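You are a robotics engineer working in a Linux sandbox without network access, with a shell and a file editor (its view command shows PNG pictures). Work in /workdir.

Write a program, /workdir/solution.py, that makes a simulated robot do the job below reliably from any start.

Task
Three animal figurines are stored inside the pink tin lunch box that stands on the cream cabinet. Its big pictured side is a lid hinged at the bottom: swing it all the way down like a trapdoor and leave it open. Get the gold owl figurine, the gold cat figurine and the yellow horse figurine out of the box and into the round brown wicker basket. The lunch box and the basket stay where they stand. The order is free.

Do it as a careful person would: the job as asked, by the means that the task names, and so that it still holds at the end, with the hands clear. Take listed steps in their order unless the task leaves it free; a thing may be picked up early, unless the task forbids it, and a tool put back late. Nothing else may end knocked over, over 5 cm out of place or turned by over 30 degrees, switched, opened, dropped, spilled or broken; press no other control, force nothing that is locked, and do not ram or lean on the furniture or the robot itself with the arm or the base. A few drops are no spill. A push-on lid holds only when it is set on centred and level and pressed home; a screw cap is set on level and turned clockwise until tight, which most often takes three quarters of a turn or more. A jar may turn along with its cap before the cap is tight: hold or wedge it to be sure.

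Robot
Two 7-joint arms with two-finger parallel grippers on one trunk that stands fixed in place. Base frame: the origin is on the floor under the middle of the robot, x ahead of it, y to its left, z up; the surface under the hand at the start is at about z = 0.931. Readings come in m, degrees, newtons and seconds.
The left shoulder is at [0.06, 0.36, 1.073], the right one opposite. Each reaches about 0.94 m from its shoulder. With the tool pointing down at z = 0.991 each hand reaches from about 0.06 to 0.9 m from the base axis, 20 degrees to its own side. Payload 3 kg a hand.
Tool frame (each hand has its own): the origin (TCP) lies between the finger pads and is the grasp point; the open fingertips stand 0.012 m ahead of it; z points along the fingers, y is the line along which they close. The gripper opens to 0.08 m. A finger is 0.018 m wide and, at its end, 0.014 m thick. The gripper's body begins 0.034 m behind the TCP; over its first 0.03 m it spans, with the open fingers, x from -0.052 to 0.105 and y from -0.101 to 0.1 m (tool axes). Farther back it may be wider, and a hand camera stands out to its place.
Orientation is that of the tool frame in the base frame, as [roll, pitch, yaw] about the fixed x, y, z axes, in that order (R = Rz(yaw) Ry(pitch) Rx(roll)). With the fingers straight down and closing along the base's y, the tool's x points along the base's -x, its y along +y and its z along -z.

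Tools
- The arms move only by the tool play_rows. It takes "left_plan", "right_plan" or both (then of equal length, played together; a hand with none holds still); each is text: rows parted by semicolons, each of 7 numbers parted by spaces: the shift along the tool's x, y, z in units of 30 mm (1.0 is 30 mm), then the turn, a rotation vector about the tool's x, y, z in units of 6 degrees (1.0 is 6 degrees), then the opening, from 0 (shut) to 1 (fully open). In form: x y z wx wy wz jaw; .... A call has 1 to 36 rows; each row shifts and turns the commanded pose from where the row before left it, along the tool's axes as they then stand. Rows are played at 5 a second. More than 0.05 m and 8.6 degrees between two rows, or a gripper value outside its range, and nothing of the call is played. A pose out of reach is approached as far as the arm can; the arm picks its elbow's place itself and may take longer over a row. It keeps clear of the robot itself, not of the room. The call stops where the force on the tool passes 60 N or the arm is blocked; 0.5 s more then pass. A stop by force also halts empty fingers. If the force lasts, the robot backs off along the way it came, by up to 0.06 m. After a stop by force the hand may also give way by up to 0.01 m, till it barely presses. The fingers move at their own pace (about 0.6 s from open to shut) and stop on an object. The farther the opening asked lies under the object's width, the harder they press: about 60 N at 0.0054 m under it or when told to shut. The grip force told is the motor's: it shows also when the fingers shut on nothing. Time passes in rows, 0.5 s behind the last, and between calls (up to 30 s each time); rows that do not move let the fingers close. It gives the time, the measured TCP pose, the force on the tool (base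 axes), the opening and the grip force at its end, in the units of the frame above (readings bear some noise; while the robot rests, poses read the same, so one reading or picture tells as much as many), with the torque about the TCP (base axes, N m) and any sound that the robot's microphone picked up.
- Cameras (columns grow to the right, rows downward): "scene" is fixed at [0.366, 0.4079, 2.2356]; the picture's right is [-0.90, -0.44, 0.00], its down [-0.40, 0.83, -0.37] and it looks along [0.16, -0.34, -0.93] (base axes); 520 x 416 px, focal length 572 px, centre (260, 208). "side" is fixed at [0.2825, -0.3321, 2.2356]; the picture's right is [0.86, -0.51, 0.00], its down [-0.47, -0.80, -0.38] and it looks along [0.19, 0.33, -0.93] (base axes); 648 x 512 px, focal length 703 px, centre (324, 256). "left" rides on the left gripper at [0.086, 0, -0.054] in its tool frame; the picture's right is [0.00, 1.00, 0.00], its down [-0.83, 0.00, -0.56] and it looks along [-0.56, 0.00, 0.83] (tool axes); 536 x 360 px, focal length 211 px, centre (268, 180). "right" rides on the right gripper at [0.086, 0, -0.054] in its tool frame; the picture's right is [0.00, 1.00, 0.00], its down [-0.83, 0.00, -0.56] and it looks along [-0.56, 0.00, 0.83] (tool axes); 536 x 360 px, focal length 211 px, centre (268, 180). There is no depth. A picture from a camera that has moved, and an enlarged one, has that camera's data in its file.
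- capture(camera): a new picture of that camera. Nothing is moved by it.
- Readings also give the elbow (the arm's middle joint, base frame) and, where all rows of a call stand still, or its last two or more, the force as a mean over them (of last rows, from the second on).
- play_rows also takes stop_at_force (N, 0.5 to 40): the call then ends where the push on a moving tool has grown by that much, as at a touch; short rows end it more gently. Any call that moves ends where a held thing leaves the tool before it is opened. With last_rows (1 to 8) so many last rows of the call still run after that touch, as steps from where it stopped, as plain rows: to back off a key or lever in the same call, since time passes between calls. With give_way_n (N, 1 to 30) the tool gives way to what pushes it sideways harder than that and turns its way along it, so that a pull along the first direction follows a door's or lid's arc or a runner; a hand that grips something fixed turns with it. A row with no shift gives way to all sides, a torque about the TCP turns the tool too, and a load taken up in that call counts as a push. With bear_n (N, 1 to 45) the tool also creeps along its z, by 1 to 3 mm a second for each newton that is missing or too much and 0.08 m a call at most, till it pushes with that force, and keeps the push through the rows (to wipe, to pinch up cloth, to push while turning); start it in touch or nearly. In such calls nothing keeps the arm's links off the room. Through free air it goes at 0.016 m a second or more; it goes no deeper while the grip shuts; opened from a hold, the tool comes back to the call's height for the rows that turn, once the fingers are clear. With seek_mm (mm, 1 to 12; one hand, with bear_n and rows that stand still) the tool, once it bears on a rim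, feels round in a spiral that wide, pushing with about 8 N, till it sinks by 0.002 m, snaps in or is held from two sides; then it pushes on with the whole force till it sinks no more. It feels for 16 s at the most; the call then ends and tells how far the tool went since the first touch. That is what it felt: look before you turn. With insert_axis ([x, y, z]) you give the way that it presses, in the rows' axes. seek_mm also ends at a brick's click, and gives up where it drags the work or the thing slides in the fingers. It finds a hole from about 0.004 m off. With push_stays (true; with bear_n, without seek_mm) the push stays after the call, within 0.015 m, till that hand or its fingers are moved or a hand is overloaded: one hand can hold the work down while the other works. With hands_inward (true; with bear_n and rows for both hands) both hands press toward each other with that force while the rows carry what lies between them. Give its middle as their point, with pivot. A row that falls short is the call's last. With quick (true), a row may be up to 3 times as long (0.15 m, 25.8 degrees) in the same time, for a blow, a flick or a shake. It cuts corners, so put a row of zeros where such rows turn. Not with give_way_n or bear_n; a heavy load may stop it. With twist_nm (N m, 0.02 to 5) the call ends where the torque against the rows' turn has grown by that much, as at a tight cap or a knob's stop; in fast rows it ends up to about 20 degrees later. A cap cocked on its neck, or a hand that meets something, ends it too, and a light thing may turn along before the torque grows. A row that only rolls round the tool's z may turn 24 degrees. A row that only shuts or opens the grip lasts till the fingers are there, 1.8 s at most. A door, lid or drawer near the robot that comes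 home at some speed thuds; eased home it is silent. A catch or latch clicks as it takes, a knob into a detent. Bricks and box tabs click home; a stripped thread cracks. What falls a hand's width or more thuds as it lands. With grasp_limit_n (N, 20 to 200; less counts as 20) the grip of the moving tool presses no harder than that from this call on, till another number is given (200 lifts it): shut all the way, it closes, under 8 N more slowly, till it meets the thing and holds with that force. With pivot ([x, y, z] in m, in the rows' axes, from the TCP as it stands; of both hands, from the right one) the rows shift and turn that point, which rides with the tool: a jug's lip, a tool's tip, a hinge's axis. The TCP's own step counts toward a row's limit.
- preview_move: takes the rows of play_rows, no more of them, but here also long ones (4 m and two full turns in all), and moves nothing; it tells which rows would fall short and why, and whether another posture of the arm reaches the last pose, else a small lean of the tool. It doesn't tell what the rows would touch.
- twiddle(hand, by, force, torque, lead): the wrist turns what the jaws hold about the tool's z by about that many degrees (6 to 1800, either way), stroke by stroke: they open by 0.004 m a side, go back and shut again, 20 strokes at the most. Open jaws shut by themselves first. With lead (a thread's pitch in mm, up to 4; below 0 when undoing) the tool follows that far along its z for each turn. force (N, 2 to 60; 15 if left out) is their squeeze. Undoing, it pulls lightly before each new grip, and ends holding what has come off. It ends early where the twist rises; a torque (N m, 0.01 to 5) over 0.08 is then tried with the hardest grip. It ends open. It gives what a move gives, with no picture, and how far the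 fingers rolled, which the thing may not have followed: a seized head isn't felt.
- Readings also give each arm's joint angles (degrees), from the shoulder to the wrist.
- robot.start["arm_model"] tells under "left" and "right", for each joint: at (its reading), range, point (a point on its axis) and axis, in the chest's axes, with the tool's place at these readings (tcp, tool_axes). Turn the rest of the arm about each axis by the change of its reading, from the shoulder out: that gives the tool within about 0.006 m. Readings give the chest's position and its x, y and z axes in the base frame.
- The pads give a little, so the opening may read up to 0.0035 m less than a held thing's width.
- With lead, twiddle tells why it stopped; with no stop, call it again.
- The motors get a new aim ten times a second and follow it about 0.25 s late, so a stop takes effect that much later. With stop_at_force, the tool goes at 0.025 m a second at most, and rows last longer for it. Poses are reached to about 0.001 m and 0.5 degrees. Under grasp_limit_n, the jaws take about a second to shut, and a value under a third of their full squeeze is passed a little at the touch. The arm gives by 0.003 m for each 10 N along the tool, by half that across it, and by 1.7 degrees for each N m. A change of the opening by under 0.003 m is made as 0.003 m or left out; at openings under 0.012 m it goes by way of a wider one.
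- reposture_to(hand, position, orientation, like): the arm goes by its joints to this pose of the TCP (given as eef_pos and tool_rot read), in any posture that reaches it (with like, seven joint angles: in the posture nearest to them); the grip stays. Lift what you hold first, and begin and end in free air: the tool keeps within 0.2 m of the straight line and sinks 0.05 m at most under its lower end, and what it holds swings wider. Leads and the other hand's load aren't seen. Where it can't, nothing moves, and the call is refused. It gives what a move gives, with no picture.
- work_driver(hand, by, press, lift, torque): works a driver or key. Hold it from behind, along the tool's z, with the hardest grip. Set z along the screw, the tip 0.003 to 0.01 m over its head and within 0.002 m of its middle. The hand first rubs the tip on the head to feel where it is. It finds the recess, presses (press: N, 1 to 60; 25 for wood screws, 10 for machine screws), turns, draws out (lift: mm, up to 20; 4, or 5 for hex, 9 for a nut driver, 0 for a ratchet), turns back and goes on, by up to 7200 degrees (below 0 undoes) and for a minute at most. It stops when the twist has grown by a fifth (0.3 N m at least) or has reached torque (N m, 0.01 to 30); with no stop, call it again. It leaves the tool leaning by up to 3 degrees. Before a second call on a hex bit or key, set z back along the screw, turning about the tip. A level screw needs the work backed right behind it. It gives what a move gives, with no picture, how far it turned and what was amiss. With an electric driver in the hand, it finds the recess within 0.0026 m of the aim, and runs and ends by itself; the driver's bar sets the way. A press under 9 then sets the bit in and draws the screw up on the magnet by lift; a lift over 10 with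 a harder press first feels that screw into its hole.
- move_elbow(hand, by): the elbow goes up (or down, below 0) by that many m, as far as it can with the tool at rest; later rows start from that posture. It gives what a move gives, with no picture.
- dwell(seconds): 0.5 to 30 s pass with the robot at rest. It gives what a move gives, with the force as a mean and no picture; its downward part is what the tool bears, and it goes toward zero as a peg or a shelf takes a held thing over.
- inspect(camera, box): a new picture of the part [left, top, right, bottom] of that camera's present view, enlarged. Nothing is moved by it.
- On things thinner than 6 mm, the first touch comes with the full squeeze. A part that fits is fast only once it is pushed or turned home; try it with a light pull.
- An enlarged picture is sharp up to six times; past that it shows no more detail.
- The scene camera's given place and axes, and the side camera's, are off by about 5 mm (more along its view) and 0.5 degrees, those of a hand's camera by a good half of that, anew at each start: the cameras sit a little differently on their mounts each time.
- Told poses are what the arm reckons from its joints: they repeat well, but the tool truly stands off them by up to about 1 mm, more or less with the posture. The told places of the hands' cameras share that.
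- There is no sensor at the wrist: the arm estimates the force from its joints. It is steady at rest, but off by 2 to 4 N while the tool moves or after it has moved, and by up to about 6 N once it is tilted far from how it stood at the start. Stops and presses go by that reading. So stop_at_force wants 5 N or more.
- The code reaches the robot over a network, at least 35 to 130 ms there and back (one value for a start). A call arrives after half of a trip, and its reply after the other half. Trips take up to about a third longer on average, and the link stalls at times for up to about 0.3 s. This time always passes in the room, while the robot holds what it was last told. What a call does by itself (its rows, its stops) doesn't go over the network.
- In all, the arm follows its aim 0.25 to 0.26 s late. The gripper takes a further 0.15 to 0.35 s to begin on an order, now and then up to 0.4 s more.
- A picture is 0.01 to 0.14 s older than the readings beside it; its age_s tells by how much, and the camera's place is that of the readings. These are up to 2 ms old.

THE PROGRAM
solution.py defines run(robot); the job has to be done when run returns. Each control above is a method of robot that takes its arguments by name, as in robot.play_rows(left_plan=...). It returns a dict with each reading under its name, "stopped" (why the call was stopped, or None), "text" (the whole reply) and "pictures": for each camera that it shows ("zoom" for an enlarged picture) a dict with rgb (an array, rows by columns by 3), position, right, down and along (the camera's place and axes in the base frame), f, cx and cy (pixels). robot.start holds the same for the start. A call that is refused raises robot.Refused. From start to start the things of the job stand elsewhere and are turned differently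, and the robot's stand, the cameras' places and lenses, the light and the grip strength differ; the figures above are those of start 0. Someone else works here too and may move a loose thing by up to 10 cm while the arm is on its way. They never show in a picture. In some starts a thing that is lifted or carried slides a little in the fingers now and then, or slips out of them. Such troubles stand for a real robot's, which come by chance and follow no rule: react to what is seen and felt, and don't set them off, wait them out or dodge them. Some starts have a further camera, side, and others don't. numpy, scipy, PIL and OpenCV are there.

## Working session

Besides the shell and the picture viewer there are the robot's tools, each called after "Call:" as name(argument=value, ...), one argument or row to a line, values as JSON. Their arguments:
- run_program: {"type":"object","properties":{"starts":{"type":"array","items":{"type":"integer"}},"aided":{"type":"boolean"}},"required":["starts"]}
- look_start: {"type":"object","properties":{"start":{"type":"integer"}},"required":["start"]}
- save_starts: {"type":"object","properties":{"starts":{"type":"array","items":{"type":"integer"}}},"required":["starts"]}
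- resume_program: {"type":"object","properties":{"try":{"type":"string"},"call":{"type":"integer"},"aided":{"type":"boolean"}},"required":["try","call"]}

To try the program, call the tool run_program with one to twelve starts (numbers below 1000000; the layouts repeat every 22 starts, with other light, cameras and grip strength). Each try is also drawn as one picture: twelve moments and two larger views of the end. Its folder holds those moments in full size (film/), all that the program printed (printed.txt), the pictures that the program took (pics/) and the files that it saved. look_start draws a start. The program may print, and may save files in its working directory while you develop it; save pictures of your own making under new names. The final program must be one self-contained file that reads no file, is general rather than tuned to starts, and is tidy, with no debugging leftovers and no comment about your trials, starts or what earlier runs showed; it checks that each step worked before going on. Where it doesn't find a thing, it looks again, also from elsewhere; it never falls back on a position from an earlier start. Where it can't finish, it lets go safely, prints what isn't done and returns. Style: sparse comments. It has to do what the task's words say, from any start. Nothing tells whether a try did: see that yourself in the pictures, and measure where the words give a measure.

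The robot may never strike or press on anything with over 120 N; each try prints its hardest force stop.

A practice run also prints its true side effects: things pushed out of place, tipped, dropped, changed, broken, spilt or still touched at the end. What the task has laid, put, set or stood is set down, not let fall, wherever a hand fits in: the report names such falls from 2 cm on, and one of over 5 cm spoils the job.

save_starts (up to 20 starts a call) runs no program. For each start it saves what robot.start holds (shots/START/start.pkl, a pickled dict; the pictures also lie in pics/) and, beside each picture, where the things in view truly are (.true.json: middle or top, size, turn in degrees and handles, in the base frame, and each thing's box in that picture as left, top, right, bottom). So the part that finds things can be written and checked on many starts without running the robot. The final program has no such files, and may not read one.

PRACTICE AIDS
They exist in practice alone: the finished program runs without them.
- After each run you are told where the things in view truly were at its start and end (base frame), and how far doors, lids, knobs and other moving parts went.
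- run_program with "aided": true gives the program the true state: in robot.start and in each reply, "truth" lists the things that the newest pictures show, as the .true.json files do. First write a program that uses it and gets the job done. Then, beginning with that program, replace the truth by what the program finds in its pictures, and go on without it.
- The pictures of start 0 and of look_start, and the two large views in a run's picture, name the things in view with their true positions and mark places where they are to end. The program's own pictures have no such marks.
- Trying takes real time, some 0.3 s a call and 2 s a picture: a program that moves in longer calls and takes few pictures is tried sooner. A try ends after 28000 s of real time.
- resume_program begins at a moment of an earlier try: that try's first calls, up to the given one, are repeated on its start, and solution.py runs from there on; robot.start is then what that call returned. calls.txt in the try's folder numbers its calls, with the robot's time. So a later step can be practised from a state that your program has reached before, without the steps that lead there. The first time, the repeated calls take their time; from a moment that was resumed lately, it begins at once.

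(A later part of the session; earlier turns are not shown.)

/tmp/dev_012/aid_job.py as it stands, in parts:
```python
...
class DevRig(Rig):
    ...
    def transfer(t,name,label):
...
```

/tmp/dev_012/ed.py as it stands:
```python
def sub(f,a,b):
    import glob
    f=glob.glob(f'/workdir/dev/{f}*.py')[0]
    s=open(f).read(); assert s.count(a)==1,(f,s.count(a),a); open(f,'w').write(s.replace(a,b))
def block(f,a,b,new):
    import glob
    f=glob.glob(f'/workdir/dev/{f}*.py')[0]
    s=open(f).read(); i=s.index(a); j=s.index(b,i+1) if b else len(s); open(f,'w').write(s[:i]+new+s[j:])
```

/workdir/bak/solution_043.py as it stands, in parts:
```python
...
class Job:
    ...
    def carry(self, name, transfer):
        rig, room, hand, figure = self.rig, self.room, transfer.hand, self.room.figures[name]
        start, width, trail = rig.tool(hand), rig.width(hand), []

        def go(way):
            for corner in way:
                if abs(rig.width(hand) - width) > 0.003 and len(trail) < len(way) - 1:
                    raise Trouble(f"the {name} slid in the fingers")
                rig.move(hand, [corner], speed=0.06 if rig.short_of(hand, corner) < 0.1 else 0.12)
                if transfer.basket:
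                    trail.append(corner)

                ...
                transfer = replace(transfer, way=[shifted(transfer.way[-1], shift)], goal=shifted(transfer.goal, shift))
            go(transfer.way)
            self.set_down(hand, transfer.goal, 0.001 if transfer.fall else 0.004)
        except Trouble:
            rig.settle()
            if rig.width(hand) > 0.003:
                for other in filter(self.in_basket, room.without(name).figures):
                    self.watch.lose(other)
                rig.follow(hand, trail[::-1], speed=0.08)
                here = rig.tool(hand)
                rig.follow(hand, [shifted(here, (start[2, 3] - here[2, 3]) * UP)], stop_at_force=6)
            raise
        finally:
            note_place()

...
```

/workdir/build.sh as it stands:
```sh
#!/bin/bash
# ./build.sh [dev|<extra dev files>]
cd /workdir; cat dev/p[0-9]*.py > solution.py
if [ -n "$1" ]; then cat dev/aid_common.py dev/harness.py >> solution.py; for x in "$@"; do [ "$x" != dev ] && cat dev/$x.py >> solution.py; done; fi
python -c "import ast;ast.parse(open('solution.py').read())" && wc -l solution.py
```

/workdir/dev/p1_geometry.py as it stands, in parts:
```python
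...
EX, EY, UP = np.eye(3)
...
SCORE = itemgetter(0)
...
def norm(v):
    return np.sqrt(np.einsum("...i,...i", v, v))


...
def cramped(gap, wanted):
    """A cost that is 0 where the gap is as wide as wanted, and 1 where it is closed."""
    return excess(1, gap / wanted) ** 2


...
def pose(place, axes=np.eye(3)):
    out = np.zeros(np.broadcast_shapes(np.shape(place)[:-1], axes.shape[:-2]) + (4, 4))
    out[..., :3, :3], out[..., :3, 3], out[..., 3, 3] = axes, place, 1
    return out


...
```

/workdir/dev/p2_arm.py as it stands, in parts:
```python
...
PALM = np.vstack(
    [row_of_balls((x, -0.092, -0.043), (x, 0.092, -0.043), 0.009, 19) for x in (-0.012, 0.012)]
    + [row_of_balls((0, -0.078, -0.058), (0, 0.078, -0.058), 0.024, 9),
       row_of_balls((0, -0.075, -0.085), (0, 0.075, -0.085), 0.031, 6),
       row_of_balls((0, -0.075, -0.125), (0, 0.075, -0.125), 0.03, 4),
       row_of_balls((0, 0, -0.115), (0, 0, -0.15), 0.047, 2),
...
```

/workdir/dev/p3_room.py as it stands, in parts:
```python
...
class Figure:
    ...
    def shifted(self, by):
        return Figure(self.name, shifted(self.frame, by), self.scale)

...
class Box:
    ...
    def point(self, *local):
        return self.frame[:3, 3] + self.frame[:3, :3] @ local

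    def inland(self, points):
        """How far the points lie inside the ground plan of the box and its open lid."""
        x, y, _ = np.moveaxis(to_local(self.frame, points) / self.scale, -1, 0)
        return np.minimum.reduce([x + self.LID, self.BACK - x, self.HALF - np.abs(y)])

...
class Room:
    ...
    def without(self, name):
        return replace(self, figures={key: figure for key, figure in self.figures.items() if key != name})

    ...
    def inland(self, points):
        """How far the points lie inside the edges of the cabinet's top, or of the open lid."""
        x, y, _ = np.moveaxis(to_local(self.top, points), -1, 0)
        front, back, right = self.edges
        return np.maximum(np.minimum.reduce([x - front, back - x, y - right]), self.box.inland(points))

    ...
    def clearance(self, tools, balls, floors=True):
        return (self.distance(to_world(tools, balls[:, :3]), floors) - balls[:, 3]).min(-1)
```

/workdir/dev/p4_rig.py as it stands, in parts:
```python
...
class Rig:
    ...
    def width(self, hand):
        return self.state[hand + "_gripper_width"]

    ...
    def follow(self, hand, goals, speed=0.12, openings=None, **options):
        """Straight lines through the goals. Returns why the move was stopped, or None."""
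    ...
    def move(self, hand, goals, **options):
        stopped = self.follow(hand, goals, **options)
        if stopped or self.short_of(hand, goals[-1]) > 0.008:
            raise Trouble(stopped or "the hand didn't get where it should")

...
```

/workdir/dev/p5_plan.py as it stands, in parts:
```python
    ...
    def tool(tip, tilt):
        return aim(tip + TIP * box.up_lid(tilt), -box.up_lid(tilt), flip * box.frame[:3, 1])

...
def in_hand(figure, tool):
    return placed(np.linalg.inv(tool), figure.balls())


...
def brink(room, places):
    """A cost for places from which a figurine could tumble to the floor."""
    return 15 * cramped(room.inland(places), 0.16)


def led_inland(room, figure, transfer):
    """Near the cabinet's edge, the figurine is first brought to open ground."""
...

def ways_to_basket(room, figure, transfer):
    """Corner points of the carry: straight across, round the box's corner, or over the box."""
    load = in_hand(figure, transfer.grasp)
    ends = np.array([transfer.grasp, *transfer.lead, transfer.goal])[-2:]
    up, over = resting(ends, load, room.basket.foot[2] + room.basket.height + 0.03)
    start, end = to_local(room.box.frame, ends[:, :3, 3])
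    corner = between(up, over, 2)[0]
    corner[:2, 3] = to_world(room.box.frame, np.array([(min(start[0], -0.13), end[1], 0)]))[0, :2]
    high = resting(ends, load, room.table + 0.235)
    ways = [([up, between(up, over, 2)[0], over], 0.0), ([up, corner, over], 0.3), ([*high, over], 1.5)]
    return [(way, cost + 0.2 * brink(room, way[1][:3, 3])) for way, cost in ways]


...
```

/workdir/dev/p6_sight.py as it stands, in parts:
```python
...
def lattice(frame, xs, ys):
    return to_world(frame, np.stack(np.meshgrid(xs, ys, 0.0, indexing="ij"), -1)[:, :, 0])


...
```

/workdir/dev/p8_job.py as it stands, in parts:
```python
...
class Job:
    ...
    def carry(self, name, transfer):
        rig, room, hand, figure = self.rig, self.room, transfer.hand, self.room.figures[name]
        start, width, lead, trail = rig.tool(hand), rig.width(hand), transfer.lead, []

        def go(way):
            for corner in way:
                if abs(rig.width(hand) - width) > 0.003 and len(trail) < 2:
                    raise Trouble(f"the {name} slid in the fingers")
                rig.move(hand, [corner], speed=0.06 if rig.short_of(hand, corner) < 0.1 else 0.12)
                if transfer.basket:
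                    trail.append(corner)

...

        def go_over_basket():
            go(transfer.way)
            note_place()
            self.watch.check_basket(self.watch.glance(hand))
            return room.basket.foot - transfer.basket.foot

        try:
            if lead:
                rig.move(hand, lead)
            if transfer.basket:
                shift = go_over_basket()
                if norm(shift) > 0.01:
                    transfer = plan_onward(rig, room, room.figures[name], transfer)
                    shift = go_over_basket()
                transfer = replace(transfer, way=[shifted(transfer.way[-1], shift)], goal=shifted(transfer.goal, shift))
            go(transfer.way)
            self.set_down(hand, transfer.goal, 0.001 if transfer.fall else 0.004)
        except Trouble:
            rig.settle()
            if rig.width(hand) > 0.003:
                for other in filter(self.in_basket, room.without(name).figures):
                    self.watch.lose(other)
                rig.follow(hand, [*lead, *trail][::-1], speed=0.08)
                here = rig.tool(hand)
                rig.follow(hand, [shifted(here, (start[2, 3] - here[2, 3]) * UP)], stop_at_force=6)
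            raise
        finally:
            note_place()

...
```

```bash
cd /workdir && grep -n -A32 '#196 \|#210 ' runs/046_start226/log.txt | cut -c1-220 | head -70; echo; grep -n -A14 '#45[12] ' runs/046_start226/log.txt | cut -c1-220 | head -30; ls runs/046_start226/pics | awk 'NR>0' | tr '\n' ' ' | cut -c1-1500
```

```text
317:     #196 play r 317.5 [0.5796, 0.0472, 0.9975] F [-1.3, -0.3, 0.2] w 0.0499 q [ 66  17 -28 118 -51  23  86]  gap 0.080 
318-     #197 play r 319.2 [0.5795, 0.0472, 0.9976] F [-0.8, -0.4, 0.1] w 0.0296 q [ 66  17 -28 118 -51  23  86]  gap 0.080 
319-grip cat 0.0s 
320-     #198 play r 320.1 [0.5808, 0.0472, 1.0004] F [-0.3, -1.1, -2.4] w 0.0296 q [ 70  17 -32 118 -61  22  95]  gap 0.080 
321-     #199 play r 321.1 [0.5802, 0.0479, 1.0237] F [0.8, -0.5, -1.6] w 0.0296 q [ 69  15 -31 118 -58  25  91]  gap 0.080 
322-     #200 play r 322.4 [0.5545, 0.0483, 1.0232] F [0.2, -0.2, -0.4] w 0.0296 q [ 69  11 -28 121 -52  27  86]  gap 0.080 
323-     #201 play r 323.6 [0.5287, 0.0469, 1.0193] F [0.9, -0.2, -0.9] w 0.0296 q [ 70   9 -28 125 -54  28  90]  gap 0.080 
324-     #202 play r 326.6 [0.528, 0.0456, 0.9992] F [0.9, -0.7, 1.5] w 0.0296 q [ 70  10 -28 125 -57  26  92]  gap 0.080 stopped in row 11 (right hand): the force on the tool changed by as much as
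325-carry cat 0.0s 
326-     #203 play r 328.1 [0.528, 0.0455, 0.9992] F [1.0, -0.6, 1.2] w 0.0415 q [ 70  10 -28 125 -57  26  92]  gap 0.080 
327-     #204 play r 330.1 [0.493, 0.0462, 1.0812] F [0.7, -1.1, -0.9] w 0.0415 q [ 72  -2 -25 127 -52  38  86]  gap 0.080 
328-     #205 play r 331.8 [0.493, 0.0462, 1.0812] F [0.8, -1.2, -1.0] w 0.0795 q [ 72  -2 -25 127 -53  38  86]  gap 0.080 
329-let_go cat 0.0s 
330-     pic 64 right 
331-refit  0.0s Box share 0.90 n 50 views 1
332-refit  0.0s Basket share 0.00 n 0 views 1
333-     pic 65 scene 
334-     pic 66 side 
335-refit  0.1s Basket share 0.96 n 166 views 3
336-check_basket  0.2s box [0.606  0.1107 0.9281] 87.5 basket [ 0.4912 -0.2211  0.9231]
337-     pic 67 right zoom
338-compare  0.1s 0.71 cat at [0.531 0.045 0.969] up 1.00 | prior cat at [0.53  0.047 0.969] up 1.00
339-confirm cat 0.4s 
340-advance cat 4.2s 
341-plan_transfer  2.8s hand right lean 10 w 0.0301 open 0.0501 fall 0.000 cost 3.4 BASKET goal [ 0.483 -0.253  0.999]
342:     #210 repo r 337.0 [0.5138, 0.0366, 1.0732] F [-0.3, 0.0, -0.9] w 0.0795 q [ 70   3 -25 120 -29  45  66] dq 3 gap 0.080 
343-     #211 repo r 338.4 [0.5163, 0.0462, 1.0625] F [-0.4, 0.2, 0.3] w 0.0795 q [ 60   8 -17 112  -6  53  46] dq 0 gap 0.080 
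344-     #212 play r 339.3 [0.5161, 0.0459, 1.0623] F [0.4, -0.2, 0.2] w 0.0795 q [ 60   8 -17 113  -6  52  46]  gap 0.080 
345-     pic 68 right 
346-refit  0.0s Box share 0.95 n 56 views 1
347-refit  0.0s Basket share 0.00 n 0 views 1
348-     pic 69 scene 
349-     pic 70 side 
350-refit  0.1s Basket share 0.93 n 163 views 3
351-check_basket  0.2s box [0.6058 0.1108 0.9281] 87.5 basket [ 0.4912 -0.2213  0.9231]
352-     pic 71 right zoom
353-compare  0.1s 0.64 cat at [0.53  0.045 0.969] up 1.00 | prior cat at [0.53  0.047 0.969] up 1.00
354-line_up cat 0.4s 
355-     #218 play r 343.1 [0.5169, 0.0455, 1.0623] F [0.3, -0.3, -0.2] w 0.0496 q [ 60   8 -17 113  -6  52  46]  gap 0.080 
356-     #219 play r 344.4 [0.5193, 0.0442, 1.0425] F [-0.7, -1.2, 0.1] w 0.0496 q [ 59   9 -17 114  -5  50  46]  gap 0.080 
357-     #220 play r 346.6 [0.527, 0.0437, 1.0037] F [0.0, -0.3, 0.6] w 0.0496 q [ 58  13 -17 115  -4  45  45]  gap 0.080 
358-     #221 play r 348.2 [0.5271, 0.0436, 1.0039] F [0.2, -0.7, 0.7] w 0.0284 q [ 58  13 -17 115  -4  46  45]  gap 0.080 
359-grip cat 0.0s 
360-     #222 play r 350.3 [0.5495, -0.0759, 1.0226] F [-1.0, -0.4, -0.4] w 0.022 q [ 51   2 -20 126  -6  43  36]  gap 0.080 
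361-     #224 play r 354.0 [0.5266, 0.0464, 1.0233] F [0.3, -1.6, 0.2] w 0.0217 q [ 56  12 -14 114  -5  48  46]  gap 0.080 
362-     #225 play r 355.1 [0.5271, 0.0467, 1.0233] F [-0.9, -0.5, 0.0] w 0.0217 q [ 56  12 -14 114  -5  48  45]  gap 0.080 stopped in row 1 (right hand): the force on the tool changed by as much as 
363-carry cat TROUBLE the cat slid in the fingers
364-     #226 play r 356.8 [0.5271, 0.0467, 1.0233] F [-0.9, -0.4, -0.1] w 0.0339 q [ 56  12 -14 114  -5  48  45]  gap 0.080 
365-     #227 play r 358.8 [0.5104, 0.0459, 1.117] F [-0.2, 0.3, -1.4] w 0.0339 q [ 56   4 -13 108  -7  60  46]  gap 0.080 
366-     #228 play r 360.8 [0.5105, 0.0458, 1.1167] F [-0.2, 0.2, -1.4] w 0.08 q [ 56   4 -13 108  -7  60  46]  gap 0.080 
367-let_go cat 0.0s 
368-advance cat TROUBLE the cat slid in the fingers
369-plan_views  0.2s right
370-     #229 repo r 363.2 [0.5209, -0.0964, 1.127] F [0.2, -1.1, 0.6] w 0.08 q [ 49  -8 -17 120  -5  64  70] dq 0 gap 0.080 
371-     #230 repo r 364.6 [0.4904, -0.2175, 1.1208] F [0.4, 0.2, -0.3] w 0.08 q [ 39 -20 -20 131  -2  67  92] dq 1 gap 0.080 
372-     pic 72 right 
373-     pic 73 right zoom
374-     #234 repo r 367.8 [0.4742, -0.3151, 1.1181] F [0.3, 0.8, -0.5] w 0.08 q [ 31 -32 -37 145  30  60  78] dq 1 gap 0.080 

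725:     #451 play r 715.4 [0.5304, -0.0787, 1.0512] F [-0.3, 0.1, 0.1] w 0.0496 q [  6   2  25 120   0  59 -34]  gap 0.078 
726:     #452 play r 716.8 [0.5292, -0.079, 1.0318] F [-1.2, -0.6, 0.4] w 0.0496 q [  6   2  25 122  -1  56 -34]  gap 0.078 
727-     #453 play r 719.2 [0.5301, -0.0795, 0.9907] F [-1.6, -0.6, 0.5] w 0.0496 q [  6   6  25 124  -3  50 -32]  gap 0.078 
728-     #454 play r 720.9 [0.5305, -0.0792, 0.9919] F [-1.3, -0.8, 2.6] w 0.0293 q [  6   6  25 124  -3  50 -32]  gap 0.078 
729-grip cat 0.0s 
730-     #455 play r 722.4 [0.572, -0.1278, 1.0101] F [-1.0, 0.1, -0.1] w 0.0258 q [  3   7  22 120  -3  54 -39]  gap 0.078 
731-     #457 play r 725.3 [0.5292, -0.0795, 1.0116] F [-0.4, -1.3, -0.9] w 0.0258 q [  6   4  25 123  -2  53 -33]  gap 0.078 
732-     #458 play r 726.5 [0.5297, -0.0786, 1.0101] F [-0.8, -0.8, 0.2] w 0.0258 q [  6   4  25 123  -2  53 -33]  gap 0.078 stopped in row 1 (right hand): the force on the tool changed by as much as 
733-carry cat TROUBLE the cat slid in the fingers
734-     #459 play r 727.9 [0.5297, -0.0786, 1.0101] F [-1.1, -0.8, 0.2] w 0.0377 q [  6   4  25 123  -2  53 -33]  gap 0.078 
735-     #460 play r 730.0 [0.5298, -0.0796, 1.1054] F [-1.7, 0.0, -1.5] w 0.0377 q [  6  -2  24 115   1  66 -35]  gap 0.078 
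736-     #461 play r 731.6 [0.5298, -0.0796, 1.1051] F [-1.7, 0.0, -1.5] w 0.08 q [  6  -2  24 115   1  66 -35]  gap 0.078 
737-let_go cat 0.0s 
738-advance cat TROUBLE the cat slid in the fingers
739-plan_views  0.2s right
740-     #462 repo r 733.3 [0.4869, -0.2234, 1.123] F [-1.1, 0.4, 0.1] w 0.08 q [  2 -18  16 129   2  71 -51] dq 0 gap 0.078 
000_left.json 000_left.png 000_right.json 000_right.png 000_scene.json 000_scene.png 000_side.json 000_side.png 002_zoom.json 002_zoom.png 003_zoom.json 003_zoom.png 004_zoom.json 004_zoom.png 005_zoom.json 005_zoom.png 013_zoom.json 013_zoom.png 014_zoom.json 014_zoom.png 018_zoom.json 018_zoom.png 020_zoom.json 020_zoom.png 026_zoom.json 026_zoom.png 039_zoom.json 039_zoom.png 040_zoom.json 040_zoom.png 045_zoom.json 045_zoom.png 046_zoom.json 046_zoom.png 047_zoom.json 047_zoom.png 048_zoom.json 048_zoom.png 061_zoom.json 061_zoom.png 062_zoom.json 062_zoom.png 063_zoom.json 063_zoom.png 064_zoom.json 064_zoom.png 065_zoom.json 065_zoom.png 066_zoom.json 066_zoom.png 083_zoom.json 083_zoom.png 084_zoom.json 084_zoom.png 085_zoom.json 085_zoom.png 086_zoom.json 086_zoom.png 097_zoom.json 097_zoom.png 098_zoom.json 098_zoom.png 099_zoom.json 099_zoom.png 100_zoom.json 100_zoom.png 116_zoom.json 116_zoom.png 117_zoom.json 117_zoom.png 122_zoom.json 122_zoom.png 123_zoom.json 123_zoom.png 128_zoom.json 128_zoom.png 129_zoom.json 129_zoom.png 134_zoom.json 134_zoom.png 136_zoom.json 136_zoom.png 145_zoom.json 145_zoom.png 146_zoom.json 146_zoom.png 158_zoom.json 158_zoom.png 166_zoom.json 166_zoom.png 167_zoom.json 167_zoom.png 168_zoom.json 168_zoom.png 169_zoom.json 169_zoom.png 177_zoom.json 177_zoom.png 178_zoom.json 178_zoom.png 179_zoom.json 179_zoom.png 180_zoom.json 180_zoom.png 181_zoom.json 181_zoom.png 182_zoom.json 182_zoom.png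 197_zoom.json 197_zoom.png 198_zoom.js
```

```bash
cd /workdir && cat dev/p3_room.py
```

```text
# ---------------------------------------------------------------- the things of the job

@dataclass
class Grip:
    point: tuple
    width: float
    leeway: float = 0.0  # how far the closing direction may differ from the bearing
    bearing: float = 90.0
    cost: float = 0.0


@dataclass
class Shape:
    """A figurine at nominal size: a round foot and ellipsoids (middle, half axes, pitch); it faces +x."""
    foot_radius: float
    foot_height: float
    parts: list
    grips: list
    plump: bool = False  # the fingers find no hollows in it

    def __post_init__(self):
        half = self.foot_height / 2
        rim = heading(np.arange(0, 360, 30.0)) * (self.foot_radius - half) + half * UP
        balls = [np.column_stack([rim, np.full(len(rim), half)])]
        for middle, size, pitch in self.parts:
            longest, radius = np.argmax(size), np.sort(size)[1]
            reach = turn(EY, pitch)[:, longest] * (size[longest] - radius) * 0.8
            count = 1 if size[longest] < 1.2 * radius else 2 if size[longest] < 2.5 * radius else 3
            balls.append(row_of_balls(middle - reach * (count > 1), middle + reach, radius, count))
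        self.balls = np.vstack(balls)
        self.middles = np.array([middle for middle, _, _ in self.parts])
        self.stretches = np.array([turn(EY, pitch) * size for _, size, pitch in self.parts])
        self.shrinks = np.linalg.inv(self.stretches)
        counts = [int(4 + 550 * size.sum()) for _, size, _ in self.parts]
        self.owners = np.repeat(np.arange(len(counts)), counts)
        self.circles = np.vstack([ring_strokes(0, 1, count) for count in counts])
        self.skin, self.normals = self.surface()
        self.bulk, self.slopes = wrapped(self.skin) if self.plump else (self.skin, self.normals)

    def surface(self):
        """Points spread over the surface, and the normals there; ears and eyes give no hold and have none."""
        points, normals = [], []
        for (middle, size, _), stretch, shrink in zip(self.parts, self.stretches, self.shrinks):
            rays = globe(int(1.7e5 * size.sum() ** 2))
            points.append(middle + rays @ stretch.T)
            normals.append(unit(rays @ shrink) * (size.max() > 0.008))
        outward = heading(np.arange(0, 360, 8.0))
        for height, inset in product((0, self.foot_height), (0, 0.001, 0.004, 0.007)):
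            points.append(outward * (self.foot_radius - inset) + height * UP)
            normals.append(np.tile(UP if height else -UP, (len(outward), 1)) if inset else outward)
        return np.vstack(points), np.vstack(normals)

    def outline(self, eye):
        """Strokes round each part and round the foot, and which of them lie on the silhouette."""
        eyes = np.einsum("pij,pj->pi", self.shrinks, eye - self.middles)
        near = 1 / norm(eyes)[:, None] ** 2
        side = unit(np.cross(eyes, (0.1, 0.2, 1))) * np.sqrt(np.maximum(1 - near, 0.01))
        centres, firsts, seconds = np.einsum("pij,kpj->kpi", self.stretches,
                                             [eyes * near, side, np.cross(unit(eyes), side)])[:, self.owners, None]
        body = (self.middles[self.owners, None] + centres
                + self.circles[..., :1] * firsts + self.circles[..., 1:2] * seconds)
        rings = [ring_strokes(self.foot_height * UP, self.foot_radius, 32),
                 ring_strokes(0, self.foot_radius, 32)[:, ::-1]]
        strokes = np.vstack([body, *rings])
        rays = unit((strokes[:, 0] - eye) @ np.swapaxes(self.shrinks, 1, 2))
        covered = (norm(eyes)[:, None] ** 2 - np.einsum("pni,pi->pn", rays, eyes) ** 2 < 0.98).any(0)
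        if eye[2] < 0:
            sole = eye + (body[:, 0] - eye) * eye[2] / (eye[2] - body[:, 0, 2:])
            covered[:len(body)] |= norm(sole) < self.foot_radius
        wall = rings[1][:, 1] @ eye > self.foot_radius ** 2
        rims = np.concatenate([wall != (eye[2] > self.foot_height), wall != (eye[2] < 0)])
        flipped = len(body) + np.flatnonzero(np.tile(wall, 2))
        strokes[flipped] = strokes[flipped, ::-1]
        return strokes, np.append(np.ones(len(body), bool), rims) & ~covered


def parts(*rows):
    """Ellipsoids given in mm; one on the left side stands for a pair."""
    return [(np.array([x, side, z]) / 1000, np.array(size) / 1000, pitch)
            for (x, y, z), size, pitch in rows for side in sorted({y, -abs(y)})]


SHAPES = {
    "horse": Shape(0.0207, 0.006,
                   parts(((0.5, 0, 41.5), (23.5, 8.7, 9), 0), ((16.5, 0, 58), (9, 5, 16), 28),
                         ((31, 0, 70), (13, 4.5, 6), 21), ((21, 3.5, 78), (1.8, 1.4, 4), 0),
                         ((16.3, 5.4, 23), (2.7, 3, 17), 0), ((-15, 5.4, 23), (2.7, 3, 17), 0),
                         ((-22, 0, 36.5), (2.6, 2, 11), 0), ((0, 0, 47.5), (6, 8.7, 4.3), 0)),
                   [Grip((0.021, 0, 0.063), 0.011), Grip((0.005, 0, 0.043), 0.017),
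                    Grip((0, 0, 0.042), 0.048, bearing=0, cost=2)]),
    "cat": Shape(0.0232, 0.0075,
                 parts(((-2, 0, 31.7), (18.7, 17.3, 26), 0), ((5.6, 0, 67.5), (13.5, 14.5, 13), 0),
                       ((5, 9, 83), (3, 3.3, 7.7), 0), ((15.7, 7, 21), (4.4, 3.7, 14.4), 0),
                       ((-17.5, -13, 30), (2.7, 2.5, 20), 0)),
                 [Grip((0.0035, 0, 0.0665), 0.03, 30), Grip((-0.002, 0, 0.035), 0.039, 15, cost=1)], plump=True),
    "owl": Shape(0.0203, 0.0075,
                 parts(((0, 0, 32), (17, 18.7, 25.4), 0), ((1.3, 0, 63.5), (14.8, 16.7, 14), 0),
                       ((0.6, 12.5, 78), (2.3, 2.5, 6.5), 0), ((14, 8, 65), (2.7, 5.7, 6.3), 0)),
                 [Grip((0.0013, 0, 0.0635), 0.0335, 90), Grip((0, 0, 0.032), 0.037, 90)], plump=True),
}


@dataclass
class Figure:
    name: str
    frame: np.ndarray
    scale: float = 1.0

    @property
    def shape(self):
        return SHAPES[self.name]

    @property
    def middle(self):
        return self.frame[:3, 3] + 0.036 * self.scale * self.frame[:3, 2]

    @property
    def upright(self):
        return self.frame[2, 2] > 0.95

    def balls(self):
        return placed(self.frame, self.shape.balls * self.scale)

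    def shifted(self, by):
        return Figure(self.name, shifted(self.frame, by), self.scale)

    def changed(self, by):
        axes = turn(by[3:6], 1) @ self.frame[:3, :3]
        place = self.middle + by[:3] - 0.036 * self.scale * axes[:, 2]
        return Figure(self.name, pose(place, axes), self.scale + by[6])

    def outline(self, eye):
        strokes, shown = self.shape.outline(to_local(self.frame, eye) / self.scale)
        return to_world(self.frame, strokes * self.scale), shown


@dataclass
class Box:
    """Its frame lies in the middle of the hinge, x into the box, z up. Sizes are nominal, times scale."""
    frame: np.ndarray
    scale: float
    angle: float
    HALF, FRONT, BACK, TOP, LID, WALL, HINGE = 0.1065, 0.0032, 0.0873, 0.1706, 0.1706, 0.0013, 0.005

    def up_lid(self, angle):
        return self.frame[:3, :3] @ turn(EY, -angle) @ UP

    def lid_frame(self):
        return self.frame @ pose(np.zeros(3), turn(EY, -self.angle))

    def point(self, *local):
        return self.frame[:3, 3] + self.frame[:3, :3] @ local

    def inland(self, points):
        """How far the points lie inside the ground plan of the box and its open lid."""
        x, y, _ = np.moveaxis(to_local(self.frame, points) / self.scale, -1, 0)
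        return np.minimum.reduce([x + self.LID, self.BACK - x, self.HALF - np.abs(y)])

    def holds(self, figure):
        return self.inland(figure.middle) > 0 and to_local(self.frame, figure.middle)[0] > -0.025

    def distance(self, points):
        local = to_local(self.frame, points) / self.scale
        low, high = np.array([(self.FRONT, -self.HALF, -self.HINGE), (self.BACK, self.HALF, self.TOP)])
        hollow = block_distance(local, low + (-1, 0.002, 0.002), high - 0.002)
        walls = np.maximum(block_distance(local, low, high), -hollow)
        walls = np.where(hollow < 0, np.hypot(hollow, excess(self.FRONT, local[..., 0])), walls)
        handle = block_distance(local, (0.04, -0.048, self.TOP), (0.05, 0.048, self.TOP + 0.029))
        return np.minimum(walls, handle) * self.scale

    def lid_distance(self, points):
        local = to_local(self.lid_frame(), points) / self.scale
        return block_distance(local, (-0.002, -self.HALF, 0), (0.002, self.HALF, self.LID)) * self.scale

    def changed(self, by):
        frame = pose(self.frame[:3, 3] + by[:3], turn(UP, by[3]) @ self.frame[:3, :3])
        return Box(frame, self.scale + by[4], self.angle + by[5])

    def outline(self, eye):
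        """Strokes along the edges, and which of them can show from the eye."""
        body, facing = block_strokes((self.FRONT, -self.HALF, -self.HINGE), (self.BACK, self.HALF, self.TOP),
                                     to_local(self.frame, eye) / self.scale, (7, 14, 12))
        near_rim = (body[:, 0, 0] == self.FRONT) & (facing == 2)
        body[near_rim] = np.clip(body[near_rim], (0, self.WALL - self.HALF, -1),
                                 (1, self.HALF - self.WALL, self.TOP - self.WALL))
        shown = (facing > 0) & (body[:, 0, 2] > 0)
        lid, facing = block_strokes((-self.WALL, -self.HALF, 0), (self.WALL, self.HALF, self.LID),
                                    to_local(self.lid_frame(), eye) / self.scale, (0, 14, 12))
        return (np.vstack([to_world(self.frame, body * self.scale), to_world(self.lid_frame(), lid * self.scale)]),
                np.append(shown, (facing == 1) & (lid[:, 0, 2] > 0)))


@dataclass
class Basket:
    foot: np.ndarray
    radius: float
    height: float
    TAPER, FLOOR, WALL = 0.81, 0.005, 0.004

    def covers(self, points, share=1.0):
        return norm((points - self.foot)[..., :2]) < share * self.radius

    def holds(self, figure):
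        return self.covers(figure.middle, 0.8) and figure.middle[2] < self.foot[2] + self.height

    def distance(self, points):
        local = points - self.foot
        flat = np.stack([norm(local[..., :2]), local[..., 2]], -1)
        half = self.WALL / 2
        base = np.array([self.TAPER * self.radius - half, 0])
        wall = np.array([self.radius - half, self.height - half]) - base
        share = np.clip((flat - base) @ wall / (wall @ wall), 0, 1)
        return norm(flat - base - share[..., None] * wall) - half

    def changed(self, by):
        return Basket(self.foot + (*by[:2], 0), self.radius + by[2], self.height + by[3])

    def outline(self, eye):
        """The outer edge of the far rim, the inner edge of the near one, and the wall's outline."""
        top, away = self.foot + self.height * UP, eye - self.foot
        level = self.radius * (self.TAPER + (1 - self.TAPER) * away[2] / self.height)
        grazing = np.degrees(np.arccos(min(level / norm(away[:2]), 1)))
        bearing = np.degrees(np.arctan2(away[1], away[0]))
        rings = [ring_strokes(top, self.radius, 48), ring_strokes(top, self.radius - self.WALL, 48),
                 ring_strokes(self.foot, self.TAPER * self.radius, 48)]
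        near = np.abs((np.arange(48) * 7.5 - bearing + 180) % 360 - 180) < grazing
        sides = [line_strokes(self.foot + self.TAPER * self.radius * side, top + self.radius * side, 6)
                 for side in heading(bearing + np.array([-grazing, grazing]))]
        return np.vstack(rings + sides), np.concatenate([~near, near, near, np.full(12, grazing > 25)])


@dataclass
class Room:
    """What the arms have to keep clear of. The shelf fills x > 0, y > 0 of its frame."""
    table: float
    box: Box = None
    basket: Basket = None
    shelf: np.ndarray = None
    figures: dict = field(default_factory=dict)
    top: np.ndarray = None  # a frame on the cabinet's top
    edges: tuple = None  # its front, back and right edge in that frame
    with_lid: bool = True
    SHELF_HEIGHT = 0.68

    def without(self, name):
        return replace(self, figures={key: figure for key, figure in self.figures.items() if key != name})

    def with_thing(self, thing):
        if isinstance(thing, Figure):
            return self.without(thing.name)
        return replace(self, box=thing) if isinstance(thing, Box) else replace(self, basket=None)

    def move_box(self, box):
        """Figurines go along with a clear shift; a slight one is taken as a better measurement."""
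        for name, figure in self.figures.items():
            if self.box.inland(figure.middle) > 0 and norm(box.frame[:3, 3] - self.box.frame[:3, 3]) > 0.012:
                self.figures[name] = replace(figure, frame=box.frame @ np.linalg.inv(self.box.frame) @ figure.frame)
        self.box, self.table = box, box.frame[2, 3] - Box.HINGE

    def move_basket(self, basket):
        for name, figure in self.figures.items():
            if self.basket.holds(figure):
                self.figures[name] = figure.shifted(basket.foot - self.basket.foot)
        self.basket = basket

    def shelf_distance(self, points):
        if self.shelf is None:
            return np.full(points.shape[:-1], np.inf)
        return block_distance(to_local(self.shelf, points), (0, 0, -3), (3, 3, 3))

    def distance(self, points, floors=True):
        flat = points.reshape(-1, 3)
        gap = self.shelf_distance(flat)
        if floors:
            gap = np.minimum(gap, flat[:, 2] - self.table)
        things = [(f.middle, 0.15, lambda p, balls=f.balls(): balls_distance(p, balls)) for f in self.figures.values()]
        if self.box:
            things.append((self.box.frame[:3, 3], 0.36, self.box.distance))
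            if self.with_lid and floors:
                things.append((self.box.frame[:3, 3], 0.34, self.box.lid_distance))
        if self.basket:
            things.append((self.basket.foot, 0.26, self.basket.distance))
        for middle, reach, distance in things:
            near = norm(flat - middle) < reach
            gap[near] = np.minimum(gap[near], distance(flat[near]))
        return gap.reshape(points.shape[:-1])

    def level(self, points):
        """Height of what a thing at each of the points would rest on."""
        x = to_local(self.box.frame, points)[..., 0]
        on_tin = np.where(x > 0, 0.002, Box.HINGE + 0.001 - x * np.cos(np.radians(self.box.angle)))
        return self.table + np.where(self.basket.covers(points), Basket.FLOOR, on_tin * (self.box.inland(points) > 0))

    def inland(self, points):
        """How far the points lie inside the edges of the cabinet's top, or of the open lid."""
        x, y, _ = np.moveaxis(to_local(self.top, points), -1, 0)
        front, back, right = self.edges
        return np.maximum(np.minimum.reduce([x - front, back - x, y - right]), self.box.inland(points))

    def shows(self, eye, points):
        """Which of the points aren't hidden from the eye."""
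        way, gone, lines = unit(eye - points), np.full(len(points), 0.005), np.linspace(points, eye, 30)[1:]
        free = ((self.shelf_distance(lines) > 0) | (lines[..., 2] > self.table + self.SHELF_HEIGHT)).all(0)
        things = replace(self, table=-1.0, shelf=None)
        for _ in range(24):
            gap = things.distance(points + np.minimum(gone, norm(eye - points))[:, None] * way)
            free &= gap > 0.0004
            gone += np.maximum(gap, 0.0025)
        return free

    def clearance(self, tools, balls, floors=True):
        return (self.distance(to_world(tools, balls[:, :3]), floors) - balls[:, 3]).min(-1)
```

```bash
cd /workdir && cat dev/p1_geometry.py; cat dev/t34.py; cat dev/ed.py; cat /tmp/e.py 2>/dev/null | head -20
```

```text
"""Open the lunch box and move its three figurines into the basket."""
from contextlib import suppress
from dataclasses import dataclass, field, replace
from itertools import product
from operator import attrgetter, itemgetter

import cv2
import numpy as np
from scipy import ndimage
from scipy.linalg import block_diag
from scipy.sparse.csgraph import dijkstra
from scipy.spatial import ConvexHull
from scipy.spatial.transform import Rotation

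EX, EY, UP = np.eye(3)
HANDS = ("left", "right")
FULL_OPEN = 0.08
TIP = 0.012
FINGER = 0.014
PARKED = np.array([-20.0, -63, 0, 143, 0, 100, -20])
ROUGH_TOP = 0.93
SCORE = itemgetter(0)


class Trouble(Exception):
    """A step didn't work."""


class Stuck(Trouble):
    """Something else is better done first."""


class Astray(Trouble):
    """The box or the basket has to be found anew."""


# ---------------------------------------------------------------- geometry

def norm(v):
    return np.sqrt(np.einsum("...i,...i", v, v))


def unit(v):
    return v / norm(v)[..., None]


def excess(a, b):
    return np.maximum(a - b, 0)


def cramped(gap, wanted):
    """A cost that is 0 where the gap is as wide as wanted, and 1 where it is closed."""
    return excess(1, gap / wanted) ** 2


def heading(degrees):
    a = np.radians(degrees)
    return np.stack([np.cos(a), np.sin(a), np.zeros_like(a)], -1)


def turn(axis, degrees):
    return Rotation.from_rotvec(np.multiply.outer(degrees, axis), degrees=True).as_matrix()


def pose(place, axes=np.eye(3)):
    out = np.zeros(np.broadcast_shapes(np.shape(place)[:-1], axes.shape[:-2]) + (4, 4))
    out[..., :3, :3], out[..., :3, 3], out[..., 3, 3] = axes, place, 1
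    return out


def aim(place, z, x):
    z = unit(z)
    x = unit(x - z * (x @ z))
    return pose(place, np.column_stack([x, np.cross(z, x), z]))


def shifted(frame, by):
    return pose(frame[..., :3, 3] + by, frame[..., :3, :3])


def to_world(frame, points):
    return points @ np.swapaxes(frame[..., :3, :3], -1, -2) + frame[..., None, :3, 3]


def to_local(frame, points):
    return (points - frame[:3, 3]) @ frame[:3, :3]


def twist(a, b):
    """Rotation vector in degrees that leads from frame a to frame b, in a's axes."""
    return Rotation.from_matrix(a[:3, :3].T @ b[:3, :3]).as_rotvec(degrees=True)


def between(a, b, count):
    share = np.arange(1, count + 1) / count
    places = a[:3, 3] + np.outer(share, b[:3, 3] - a[:3, 3])
    return list(pose(places, a[:3, :3] @ turn(twist(a, b), share)))


def row_of_balls(a, b, radius, count):
    return np.column_stack([np.linspace(a, b, count), np.full(count, radius)])


def placed(frame, balls):
    return np.column_stack([to_world(frame, balls[:, :3]), balls[:, 3]])


def grown(balls, by):
    return balls + (0, 0, 0, by)


def block_distance(points, low, high):
    over = np.maximum(np.asarray(low) - points, points - np.asarray(high))
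    deepest = np.maximum(np.maximum(over[..., 0], over[..., 1]), over[..., 2])
    return np.where(deepest > 0, norm(np.maximum(over, 0)), deepest)


def balls_distance(points, balls):
    gap = np.full(points.shape[:-1], np.inf)
    for ball in balls:
        gap = np.minimum(gap, norm(points - ball[:3]) - ball[3])
    return gap


def globe(count):
    height = np.linspace(-1, 1, count)[:, None]
    return heading(137.5 * np.arange(count)) * np.sqrt(1 - height ** 2) + height * UP


def wrapped(points):
    """Points spread over the convex hull of the given ones, and the normals there."""
    faces, middle = ConvexHull(points).equations, points.mean(0)
    rays = globe(1200) * points.std(0)
    nearness = rays @ faces[:, :3].T / -(faces @ (*middle, 1))
    return middle + rays / nearness.max(1, keepdims=True), faces[nearness.argmax(1), :3]


def ring_strokes(middle, radius, count):
    """Strokes are pairs of points close together; they stand for bits of an edge."""
    return middle + radius * heading(np.linspace(0, 360, count, endpoint=False)[:, None] + (0, 0.5))


def line_strokes(a, b, count):
    share = (np.arange(count) + 0.5)[:, None, None] / count + np.array([[0], [0.001]])
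    return a + share * (b - a)


def block_strokes(low, high, eye, counts):
    """Strokes along a block's edges, and how many of the two faces at each are turned to the eye."""
    bounds, strokes, facing = np.array([low, high]), [], []
    for axis, i, j in product(range(3), (0, 1), (0, 1)):
        sides = np.roll([[0, i, j], [1, i, j]], axis, 1)
        ends = bounds[sides, range(3)]
        strokes.append(line_strokes(*ends, counts[axis]))
        facing += [np.delete((eye > ends[0]) == sides[0], axis).sum()] * counts[axis]
    return np.vstack(strokes), np.array(facing)


from util import *
import time
D=np.array([22,28,54,65,77,99,110,2,5,16,21,40,48,83,88,91,101,102,108,115,121,5,5,6,7,20,37,41,54,59,67,68,83,86,97,97,103,141,159,130])/1000
def risk(room,p):
    P=(p+D[:,None,None]*heading(np.arange(0,360,10.))).reshape(-1,3)
    mid=np.linspace(p,P,8); mid[...,2]=room.table+0.02
    blocked=(replace(room,figures={}).distance(mid,floors=False)<0.008).any(0)
    return ((room.inland(P)<0)&~blocked).mean(), ((room.box.inland(P)>0)&(to_local(room.box.frame,P)[:,0]>0.0)&~blocked).mean()
tot=[]
for k in eval(sys.argv[1]):
    rig=rig_at(load_start(k)); room=true_room(load_truth(k)); room.box.angle=88.2
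    s='%d front %.0f basket %s'%(k,room.edges[0]*1000,(to_local(room.box.frame,room.basket.foot)[:2]*1000).round())
    for h in HANDS: rig.state[h+'_joint angles']=PARKED
    for n in SHAPES:
        s+=' || '+n[0]
        for _ in range(3):
            f=room.figures[n]; t0=time.process_time()
            try: t=plan_transfer(rig,room,f,False)
            except Trouble: s+=' NONE!!!'; del room.figures[n]; break
            room.figures[n]=replace(f,frame=t.goal@np.linalg.inv(t.grasp)@f.frame)
            if t.basket:
                m=to_local(t.grasp,f.middle); high=[to_world(w,m[None])[0] for w in t.way if w[2,3]>t.grasp[2,3]+0.06]
                r=np.mean([risk(room,high[0]),risk(room,f.middle)],0); tot.append(r)
                s+=' %s from %s up %s off %.2f in %.2f c%.1f f%.0f %.0fs'%(t.hand[0],(to_local(room.box.frame,f.middle)[:2]*1000).round().astype(int),(to_local(room.box.frame,high[0])[:2]*1000).round().astype(int),*r,t.cost,t.fall*1000,time.process_time()-t0); break
            s+=' L%.1f'%t.cost
    print(s,flush=True)
print('mean',np.mean(tot,0))
def sub(f,a,b):
    import glob
    f=glob.glob(f'/workdir/dev/{f}*.py')[0]
    s=open(f).read(); assert s.count(a)==1,(f,s.count(a),a); open(f,'w').write(s.replace(a,b))
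def block(f,a,b,new):
    import glob
    f=glob.glob(f'/workdir/dev/{f}*.py')[0]
    s=open(f).read(); i=s.index(a); j=s.index(b,i+1) if b else len(s); open(f,'w').write(s[:i]+new+s[j:])
import sys; sys.path.insert(0,'/workdir/dev')
from ed import *
sub('p5','''EASY, RISKY, POOR =''','''LID_SPOT_COSTS = {(0.045, 0.125): 0, (0, 0.125): 0.3, (0.045, 0.1): 0.6, (-0.045, 0.125): 1, (0.068, 0.072): 1}
EASY, RISKY, POOR =''')
sub('p5','''    way: list = ()
''','''    lead: tuple = ()  # a first stretch, away from the cabinet's edge
    way: list = None
''')
sub('p5','''def led_inland(room, figure, transfer):
    """Near the cabinet's edge, where a figurine could fall to the floor, the way first leads to open ground."""
''','''def brink(room, places):
    """A cost for places from which a figurine could tumble to the floor."""
    return 15 * cramped(room.inland(places), 0.16)


def led_inland(room, figure, transfer):
    """Near the cabinet's edge, the figurine is first brought to open ground."""
''')
sub('p5','''    costs = (15 * cramped(room.inland(places), 0.14) + 4 * cramped''','''    costs = (brink(room, places) + 4 * cramped''')
sub('p5','way=[low, shifted(low, shift)], cost','lead=(low, shifted(low, shift)), cost')
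```

```bash
cd /workdir && cat > /tmp/e.py <<'EOF'
import sys; sys.path.insert(0,'/workdir/dev')
from ed import *
block('p5','def led_inland','def ways_to_basket','''def led_inland(room, figure, transfer):
    """Near the cabinet's edge, the figurine is first brought to open ground, never toward the lid's rim."""
    shifts = lattice(pose(np.zeros(3), room.top[:3, :3]), *[np.arange(-8, 9) * 0.015] * 2).reshape(-1, 3)
    outside_lid = np.clip(-room.box.inland(figure.middle + np.linspace(0 * shifts, shifts, 9)), 0, 0.045)
    shifts = shifts[(np.diff(outside_lid, axis=0) >= 0).all(0)]
    places = figure.middle + shifts
    detours = norm(shifts) + norm(places - room.basket.foot) - norm(figure.middle - room.basket.foot)
    costs = (brink(room, places) + 4 * cramped(norm(places - room.box.point(0, 0, 0.04)), 0.2) + 12 * detours
             + shifts.any(1) * (0.6 + (np.abs(room.box.inland(places)) < 0.025)))
    others, low = room.without(figure.name), shifted(transfer.grasp, 0.02 * UP)
    hand = np.vstack([PALM, in_hand(figure, transfer.grasp)])
    for cost, shift in sorted(zip(costs, shifts), key=SCORE):
        if not shift.any():
            return replace(transfer, cost=transfer.cost + cost)
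        if others.clearance(shifted(low, np.linspace(shift / 4, shift, 4)), hand, floors=False).min() > 0.02:
            return replace(transfer, lead=(low, shifted(low, shift)), cost=transfer.cost + cost)


''')
sub('p8','''        start, width, lead, trail = rig.tool(hand), rig.width(hand), transfer.lead, []
''','''        start, width, trail = rig.tool(hand), rig.width(hand), []
''')
sub('p8','''            if lead:
                rig.move(hand, lead)
''','''            if transfer.lead:
                rig.move(hand, transfer.lead)
''')
sub('p8','''                rig.follow(hand, [*lead, *trail][::-1], speed=0.08)
''','''                rig.follow(hand, trail[::-1], speed=0.08)
''')
sub('p8','''(start[2, 3] - here[2, 3]) * UP)], stop_at_force=6)''','''(start[2, 3] - 0.008 - here[2, 3]) * UP)], stop_at_force=6)''')
EOF
python /tmp/e.py && ./build.sh dev && cd dev && export OMP_NUM_THREADS=1 && (timeout 560 python t34.py "[0,1,2,3,4,5,6,7,8,9,10]" > /tmp/a.txt 2>&1 & timeout 560 python t34.py "range(11,22)" > /tmp/b.txt 2>&1 & wait); cat /tmp/a.txt /tmp/b.txt | cut -c1-330
```

```text
2248 solution.py
0 front -337 basket [-131. -369.] || h L3.6 l from [-125  -45] up [-125  -45] off 0.00 in 0.01 c0.8 f0 1s || c L2.8 l from [-125  -45] up [-125  -45] off 0.00 in 0.01 c0.9 f0 1s || o L3.0 l from [-125  -45] up [-125  -45] off 0.00 in 0.01 c0.9 f0 3s
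1 front -273 basket [ -54. -334.] || h L1.8 l from [-126  -46] up [-126  -46] off 0.00 in 0.01 c0.9 f0 1s || c L1.9 l from [-126  -46] up [-126  -46] off 0.00 in 0.01 c0.9 f0 2s || o L2.5 r from [-126  -46] up [-126  -46] off 0.00 in 0.01 c0.9 f0 3s
2 front -173 basket [ -59. -254.] || h L0.6 l from [-73 -69] up [ -43 -129] off 0.02 in 0.06 c3.9 f0 2s || c L2.0 l from [-73 -69] up [-73 -69] off 0.04 in 0.08 c3.6 f0 3s || o L2.5 l from [-73 -69] up [-73 -69] off 0.04 in 0.08 c4.5 f0 4s
3 front -224 basket [ 186. -253.] || h L0.6 r from [-74 -70] up [ -14 -175] off 0.00 in 0.04 c1.6 f0 1s || c L1.2 r from [-74 -70] up [ -14 -190] off 0.00 in 0.04 c2.1 f0 2s || o L2.1 r from [-74 -70] up [   1 -175] off 0.00 in 0.04 c3.5 f6 2s
4 front -331 basket [   5. -276.] || h L0.7 r from [-128  -46] up [-128  -46] off 0.00 in 0.01 c0.8 f0 1s || c L1.5 r from [-128  -46] up [-128  -46] off 0.00 in 0.01 c1.2 f0 2s || o L2.4 r from [-128  -46] up [-128  -46] off 0.00 in 0.01 c1.3 f0 3s
5 front -179 basket [  76. -309.] || h L0.4 l from [-70 -66] up [ -25 -186] off 0.01 in 0.04 c1.1 f0 1s || c L2.6 r from [-70 -66] up [ -25 -186] off 0.01 in 0.04 c1.3 f0 2s || o L3.4 r from [-70 -66] up [ -55 -171] off 0.02 in 0.04 c2.0 f0 3s
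6 front -169 basket [ -92. -336.] || h L0.6 l from [-72 -68] up [ -12 -188] off 0.02 in 0.04 c2.3 f0 2s || c L1.6 r from [-72 -68] up [ -42 -188] off 0.02 in 0.04 c2.8 f0 2s || o L2.3 r from [-72 -68] up [ -42 -188] off 0.02 in 0.04 c4.0 f0 4s
7 front -381 basket [ -12. -336.] || h L1.4 r from [-125  -45] up [-125  -45] off 0.00 in 0.01 c2.0 f0 1s || c L2.8 r from [-125  -45] up [-125  -45] off 0.00 in 0.01 c1.0 f0 1s || o L2.9 r from [-125  -45] up [-125  -45] off 0.00 in 0.01 c1.6 f0 2s
8 front -336 basket [ 105. -357.] || h L4.2 r from [-125  -45] up [-125  -45] off 0.00 in 0.01 c1.2 f0 1s || c L3.6 r from [-125  -45] up [-125  -45] off 0.00 in 0.01 c2.1 f0 1s || o L3.0 r from [-125  -45] up [-125  -45] off 0.00 in 0.01 c3.2 f6 2s
9 front -297 basket [ -23. -294.] || h L0.6 r from [-123  -44] up [-123  -44] off 0.00 in 0.01 c0.9 f0 1s || c L2.3 r from [-123  -44] up [-123  -44] off 0.00 in 0.01 c0.9 f0 2s || o L2.9 r from [-123  -44] up [-123  -44] off 0.00 in 0.01 c1.6 f0 3s
10 front -182 basket [ 249. -316.] || h L0.7 r from [-69 -65] up [ -24 -170] off 0.01 in 0.04 c2.7 f3 1s || c L3.8 r from [-69 -65] up [ -24 -170] off 0.01 in 0.04 c3.2 f3 2s || o L3.8 r from [-69 -65] up [   6 -185] off 0.01 in 0.04 c4.9 f12 3s
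mean [0.0077 0.0261]
11 front -402 basket [ -66. -303.] || h L1.8 l from [-125  -45] up [-125  -45] off 0.00 in 0.01 c2.1 f0 1s || c L3.2 l from [-125  -45] up [-125  -45] off 0.00 in 0.01 c1.5 f0 1s || o L2.6 r from [-125  -45] up [-125  -45] off 0.00 in 0.01 c2.4 f0 2s
12 front -330 basket [  96. -224.] || h L1.0 r from [-126  -45] up [-126  -45] off 0.00 in 0.01 c2.7 f3 1s || c L1.8 r from [-126  -45] up [-126  -45] off 0.00 in 0.01 c3.0 f3 2s || o L2.6 r from [-126  -45] up [-126  -45] off 0.00 in 0.01 c5.7 f12 3s
13 front -303 basket [ -95. -301.] || h L1.1 l from [-125  -45] up [-125  -45] off 0.00 in 0.01 c0.7 f0 1s || c L3.2 l from [-125  -45] up [-125  -45] off 0.00 in 0.01 c0.7 f0 2s || o L2.4 l from [-125  -45] up [-125  -45] off 0.00 in 0.01 c1.2 f0 4s
14 front -332 basket [-174. -241.] || h L0.8 l from [-125  -45] up [-125  -45] off 0.00 in 0.01 c0.8 f0 1s || c L4.2 l from [-125  -45] up [-125  -45] off 0.00 in 0.01 c0.8 f0 2s || o L4.2 l from [-125  -45] up [-125  -45] off 0.00 in 0.01 c1.4 f0 4s
15 front -176 basket [ -81. -254.] || h L0.7 l from [-72 -68] up [ -27 -143] off 0.02 in 0.05 c2.4 f0 2s || c L1.9 l from [-72 -68] up [ -42 -143] off 0.02 in 0.05 c4.3 f3 3s || o L2.4 r from [-72 -68] up [-72 -68] off 0.03 in 0.08 c4.8 f0 4s
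16 front -230 basket [  -7. -292.] || h L0.6 r from [-71 -68] up [ -56 -188] off 0.00 in 0.04 c1.1 f0 1s || c L2.1 r from [-71 -68] up [ -71 -173] off 0.00 in 0.04 c1.9 f0 2s || o L2.9 r from [-71 -68] up [ -71 -173] off 0.00 in 0.04 c1.9 f0 3s
17 front -335 basket [  20. -248.] || h L1.0 r from [-125  -45] up [-125  -45] off 0.00 in 0.01 c1.5 f0 1s || c L2.3 r from [-125  -45] up [-125  -45] off 0.00 in 0.01 c2.1 f0 1s || o L2.5 r from [-125  -45] up [-125  -45] off 0.00 in 0.01 c3.3 f6 3s
18 front -339 basket [ -89. -373.] || h L4.6 l from [-123  -44] up [-123  -44] off 0.00 in 0.01 c0.7 f0 1s || c L6.1 l from [-123  -44] up [-123  -44] off 0.00 in 0.01 c0.8 f0 2s || o L4.3 l from [-123  -44] up [-123  -44] off 0.00 in 0.01 c1.3 f0 2s
19 front -419 basket [-146. -308.] || h L0.3 r from [-125  -45] up [-125  -45] off 0.00 in 0.01 c1.4 f0 1s || c L2.0 r from [-125  -45] up [-125  -45] off 0.00 in 0.01 c0.8 f0 1s || o L2.2 r from [-125  -45] up [-125  -45] off 0.00 in 0.01 c2.9 f0 2s
20 front -298 basket [   4. -293.] || h L1.2 l from [-123  -44] up [-123  -44] off 0.00 in 0.01 c0.8 f0 1s || c L2.7 r from [-123  -44] up [-123  -44] off 0.00 in 0.01 c0.9 f0 2s || o L3.0 l from [-123  -44] up [-123  -44] off 0.00 in 0.01 c0.8 f0 3s
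21 front -335 basket [-139. -299.] || h L0.4 l from [-120  -43] up [-120  -43] off 0.00 in 0.01 c0.9 f0 1s || c L3.5 r from [-120  -43] up [-120  -43] off 0.00 in 0.01 c0.9 f0 2s || o L4.2 r from [-120  -43] up [-120  -43] off 0.00 in 0.01 c0.9 f0 3s
mean [0.002  0.0172]
```

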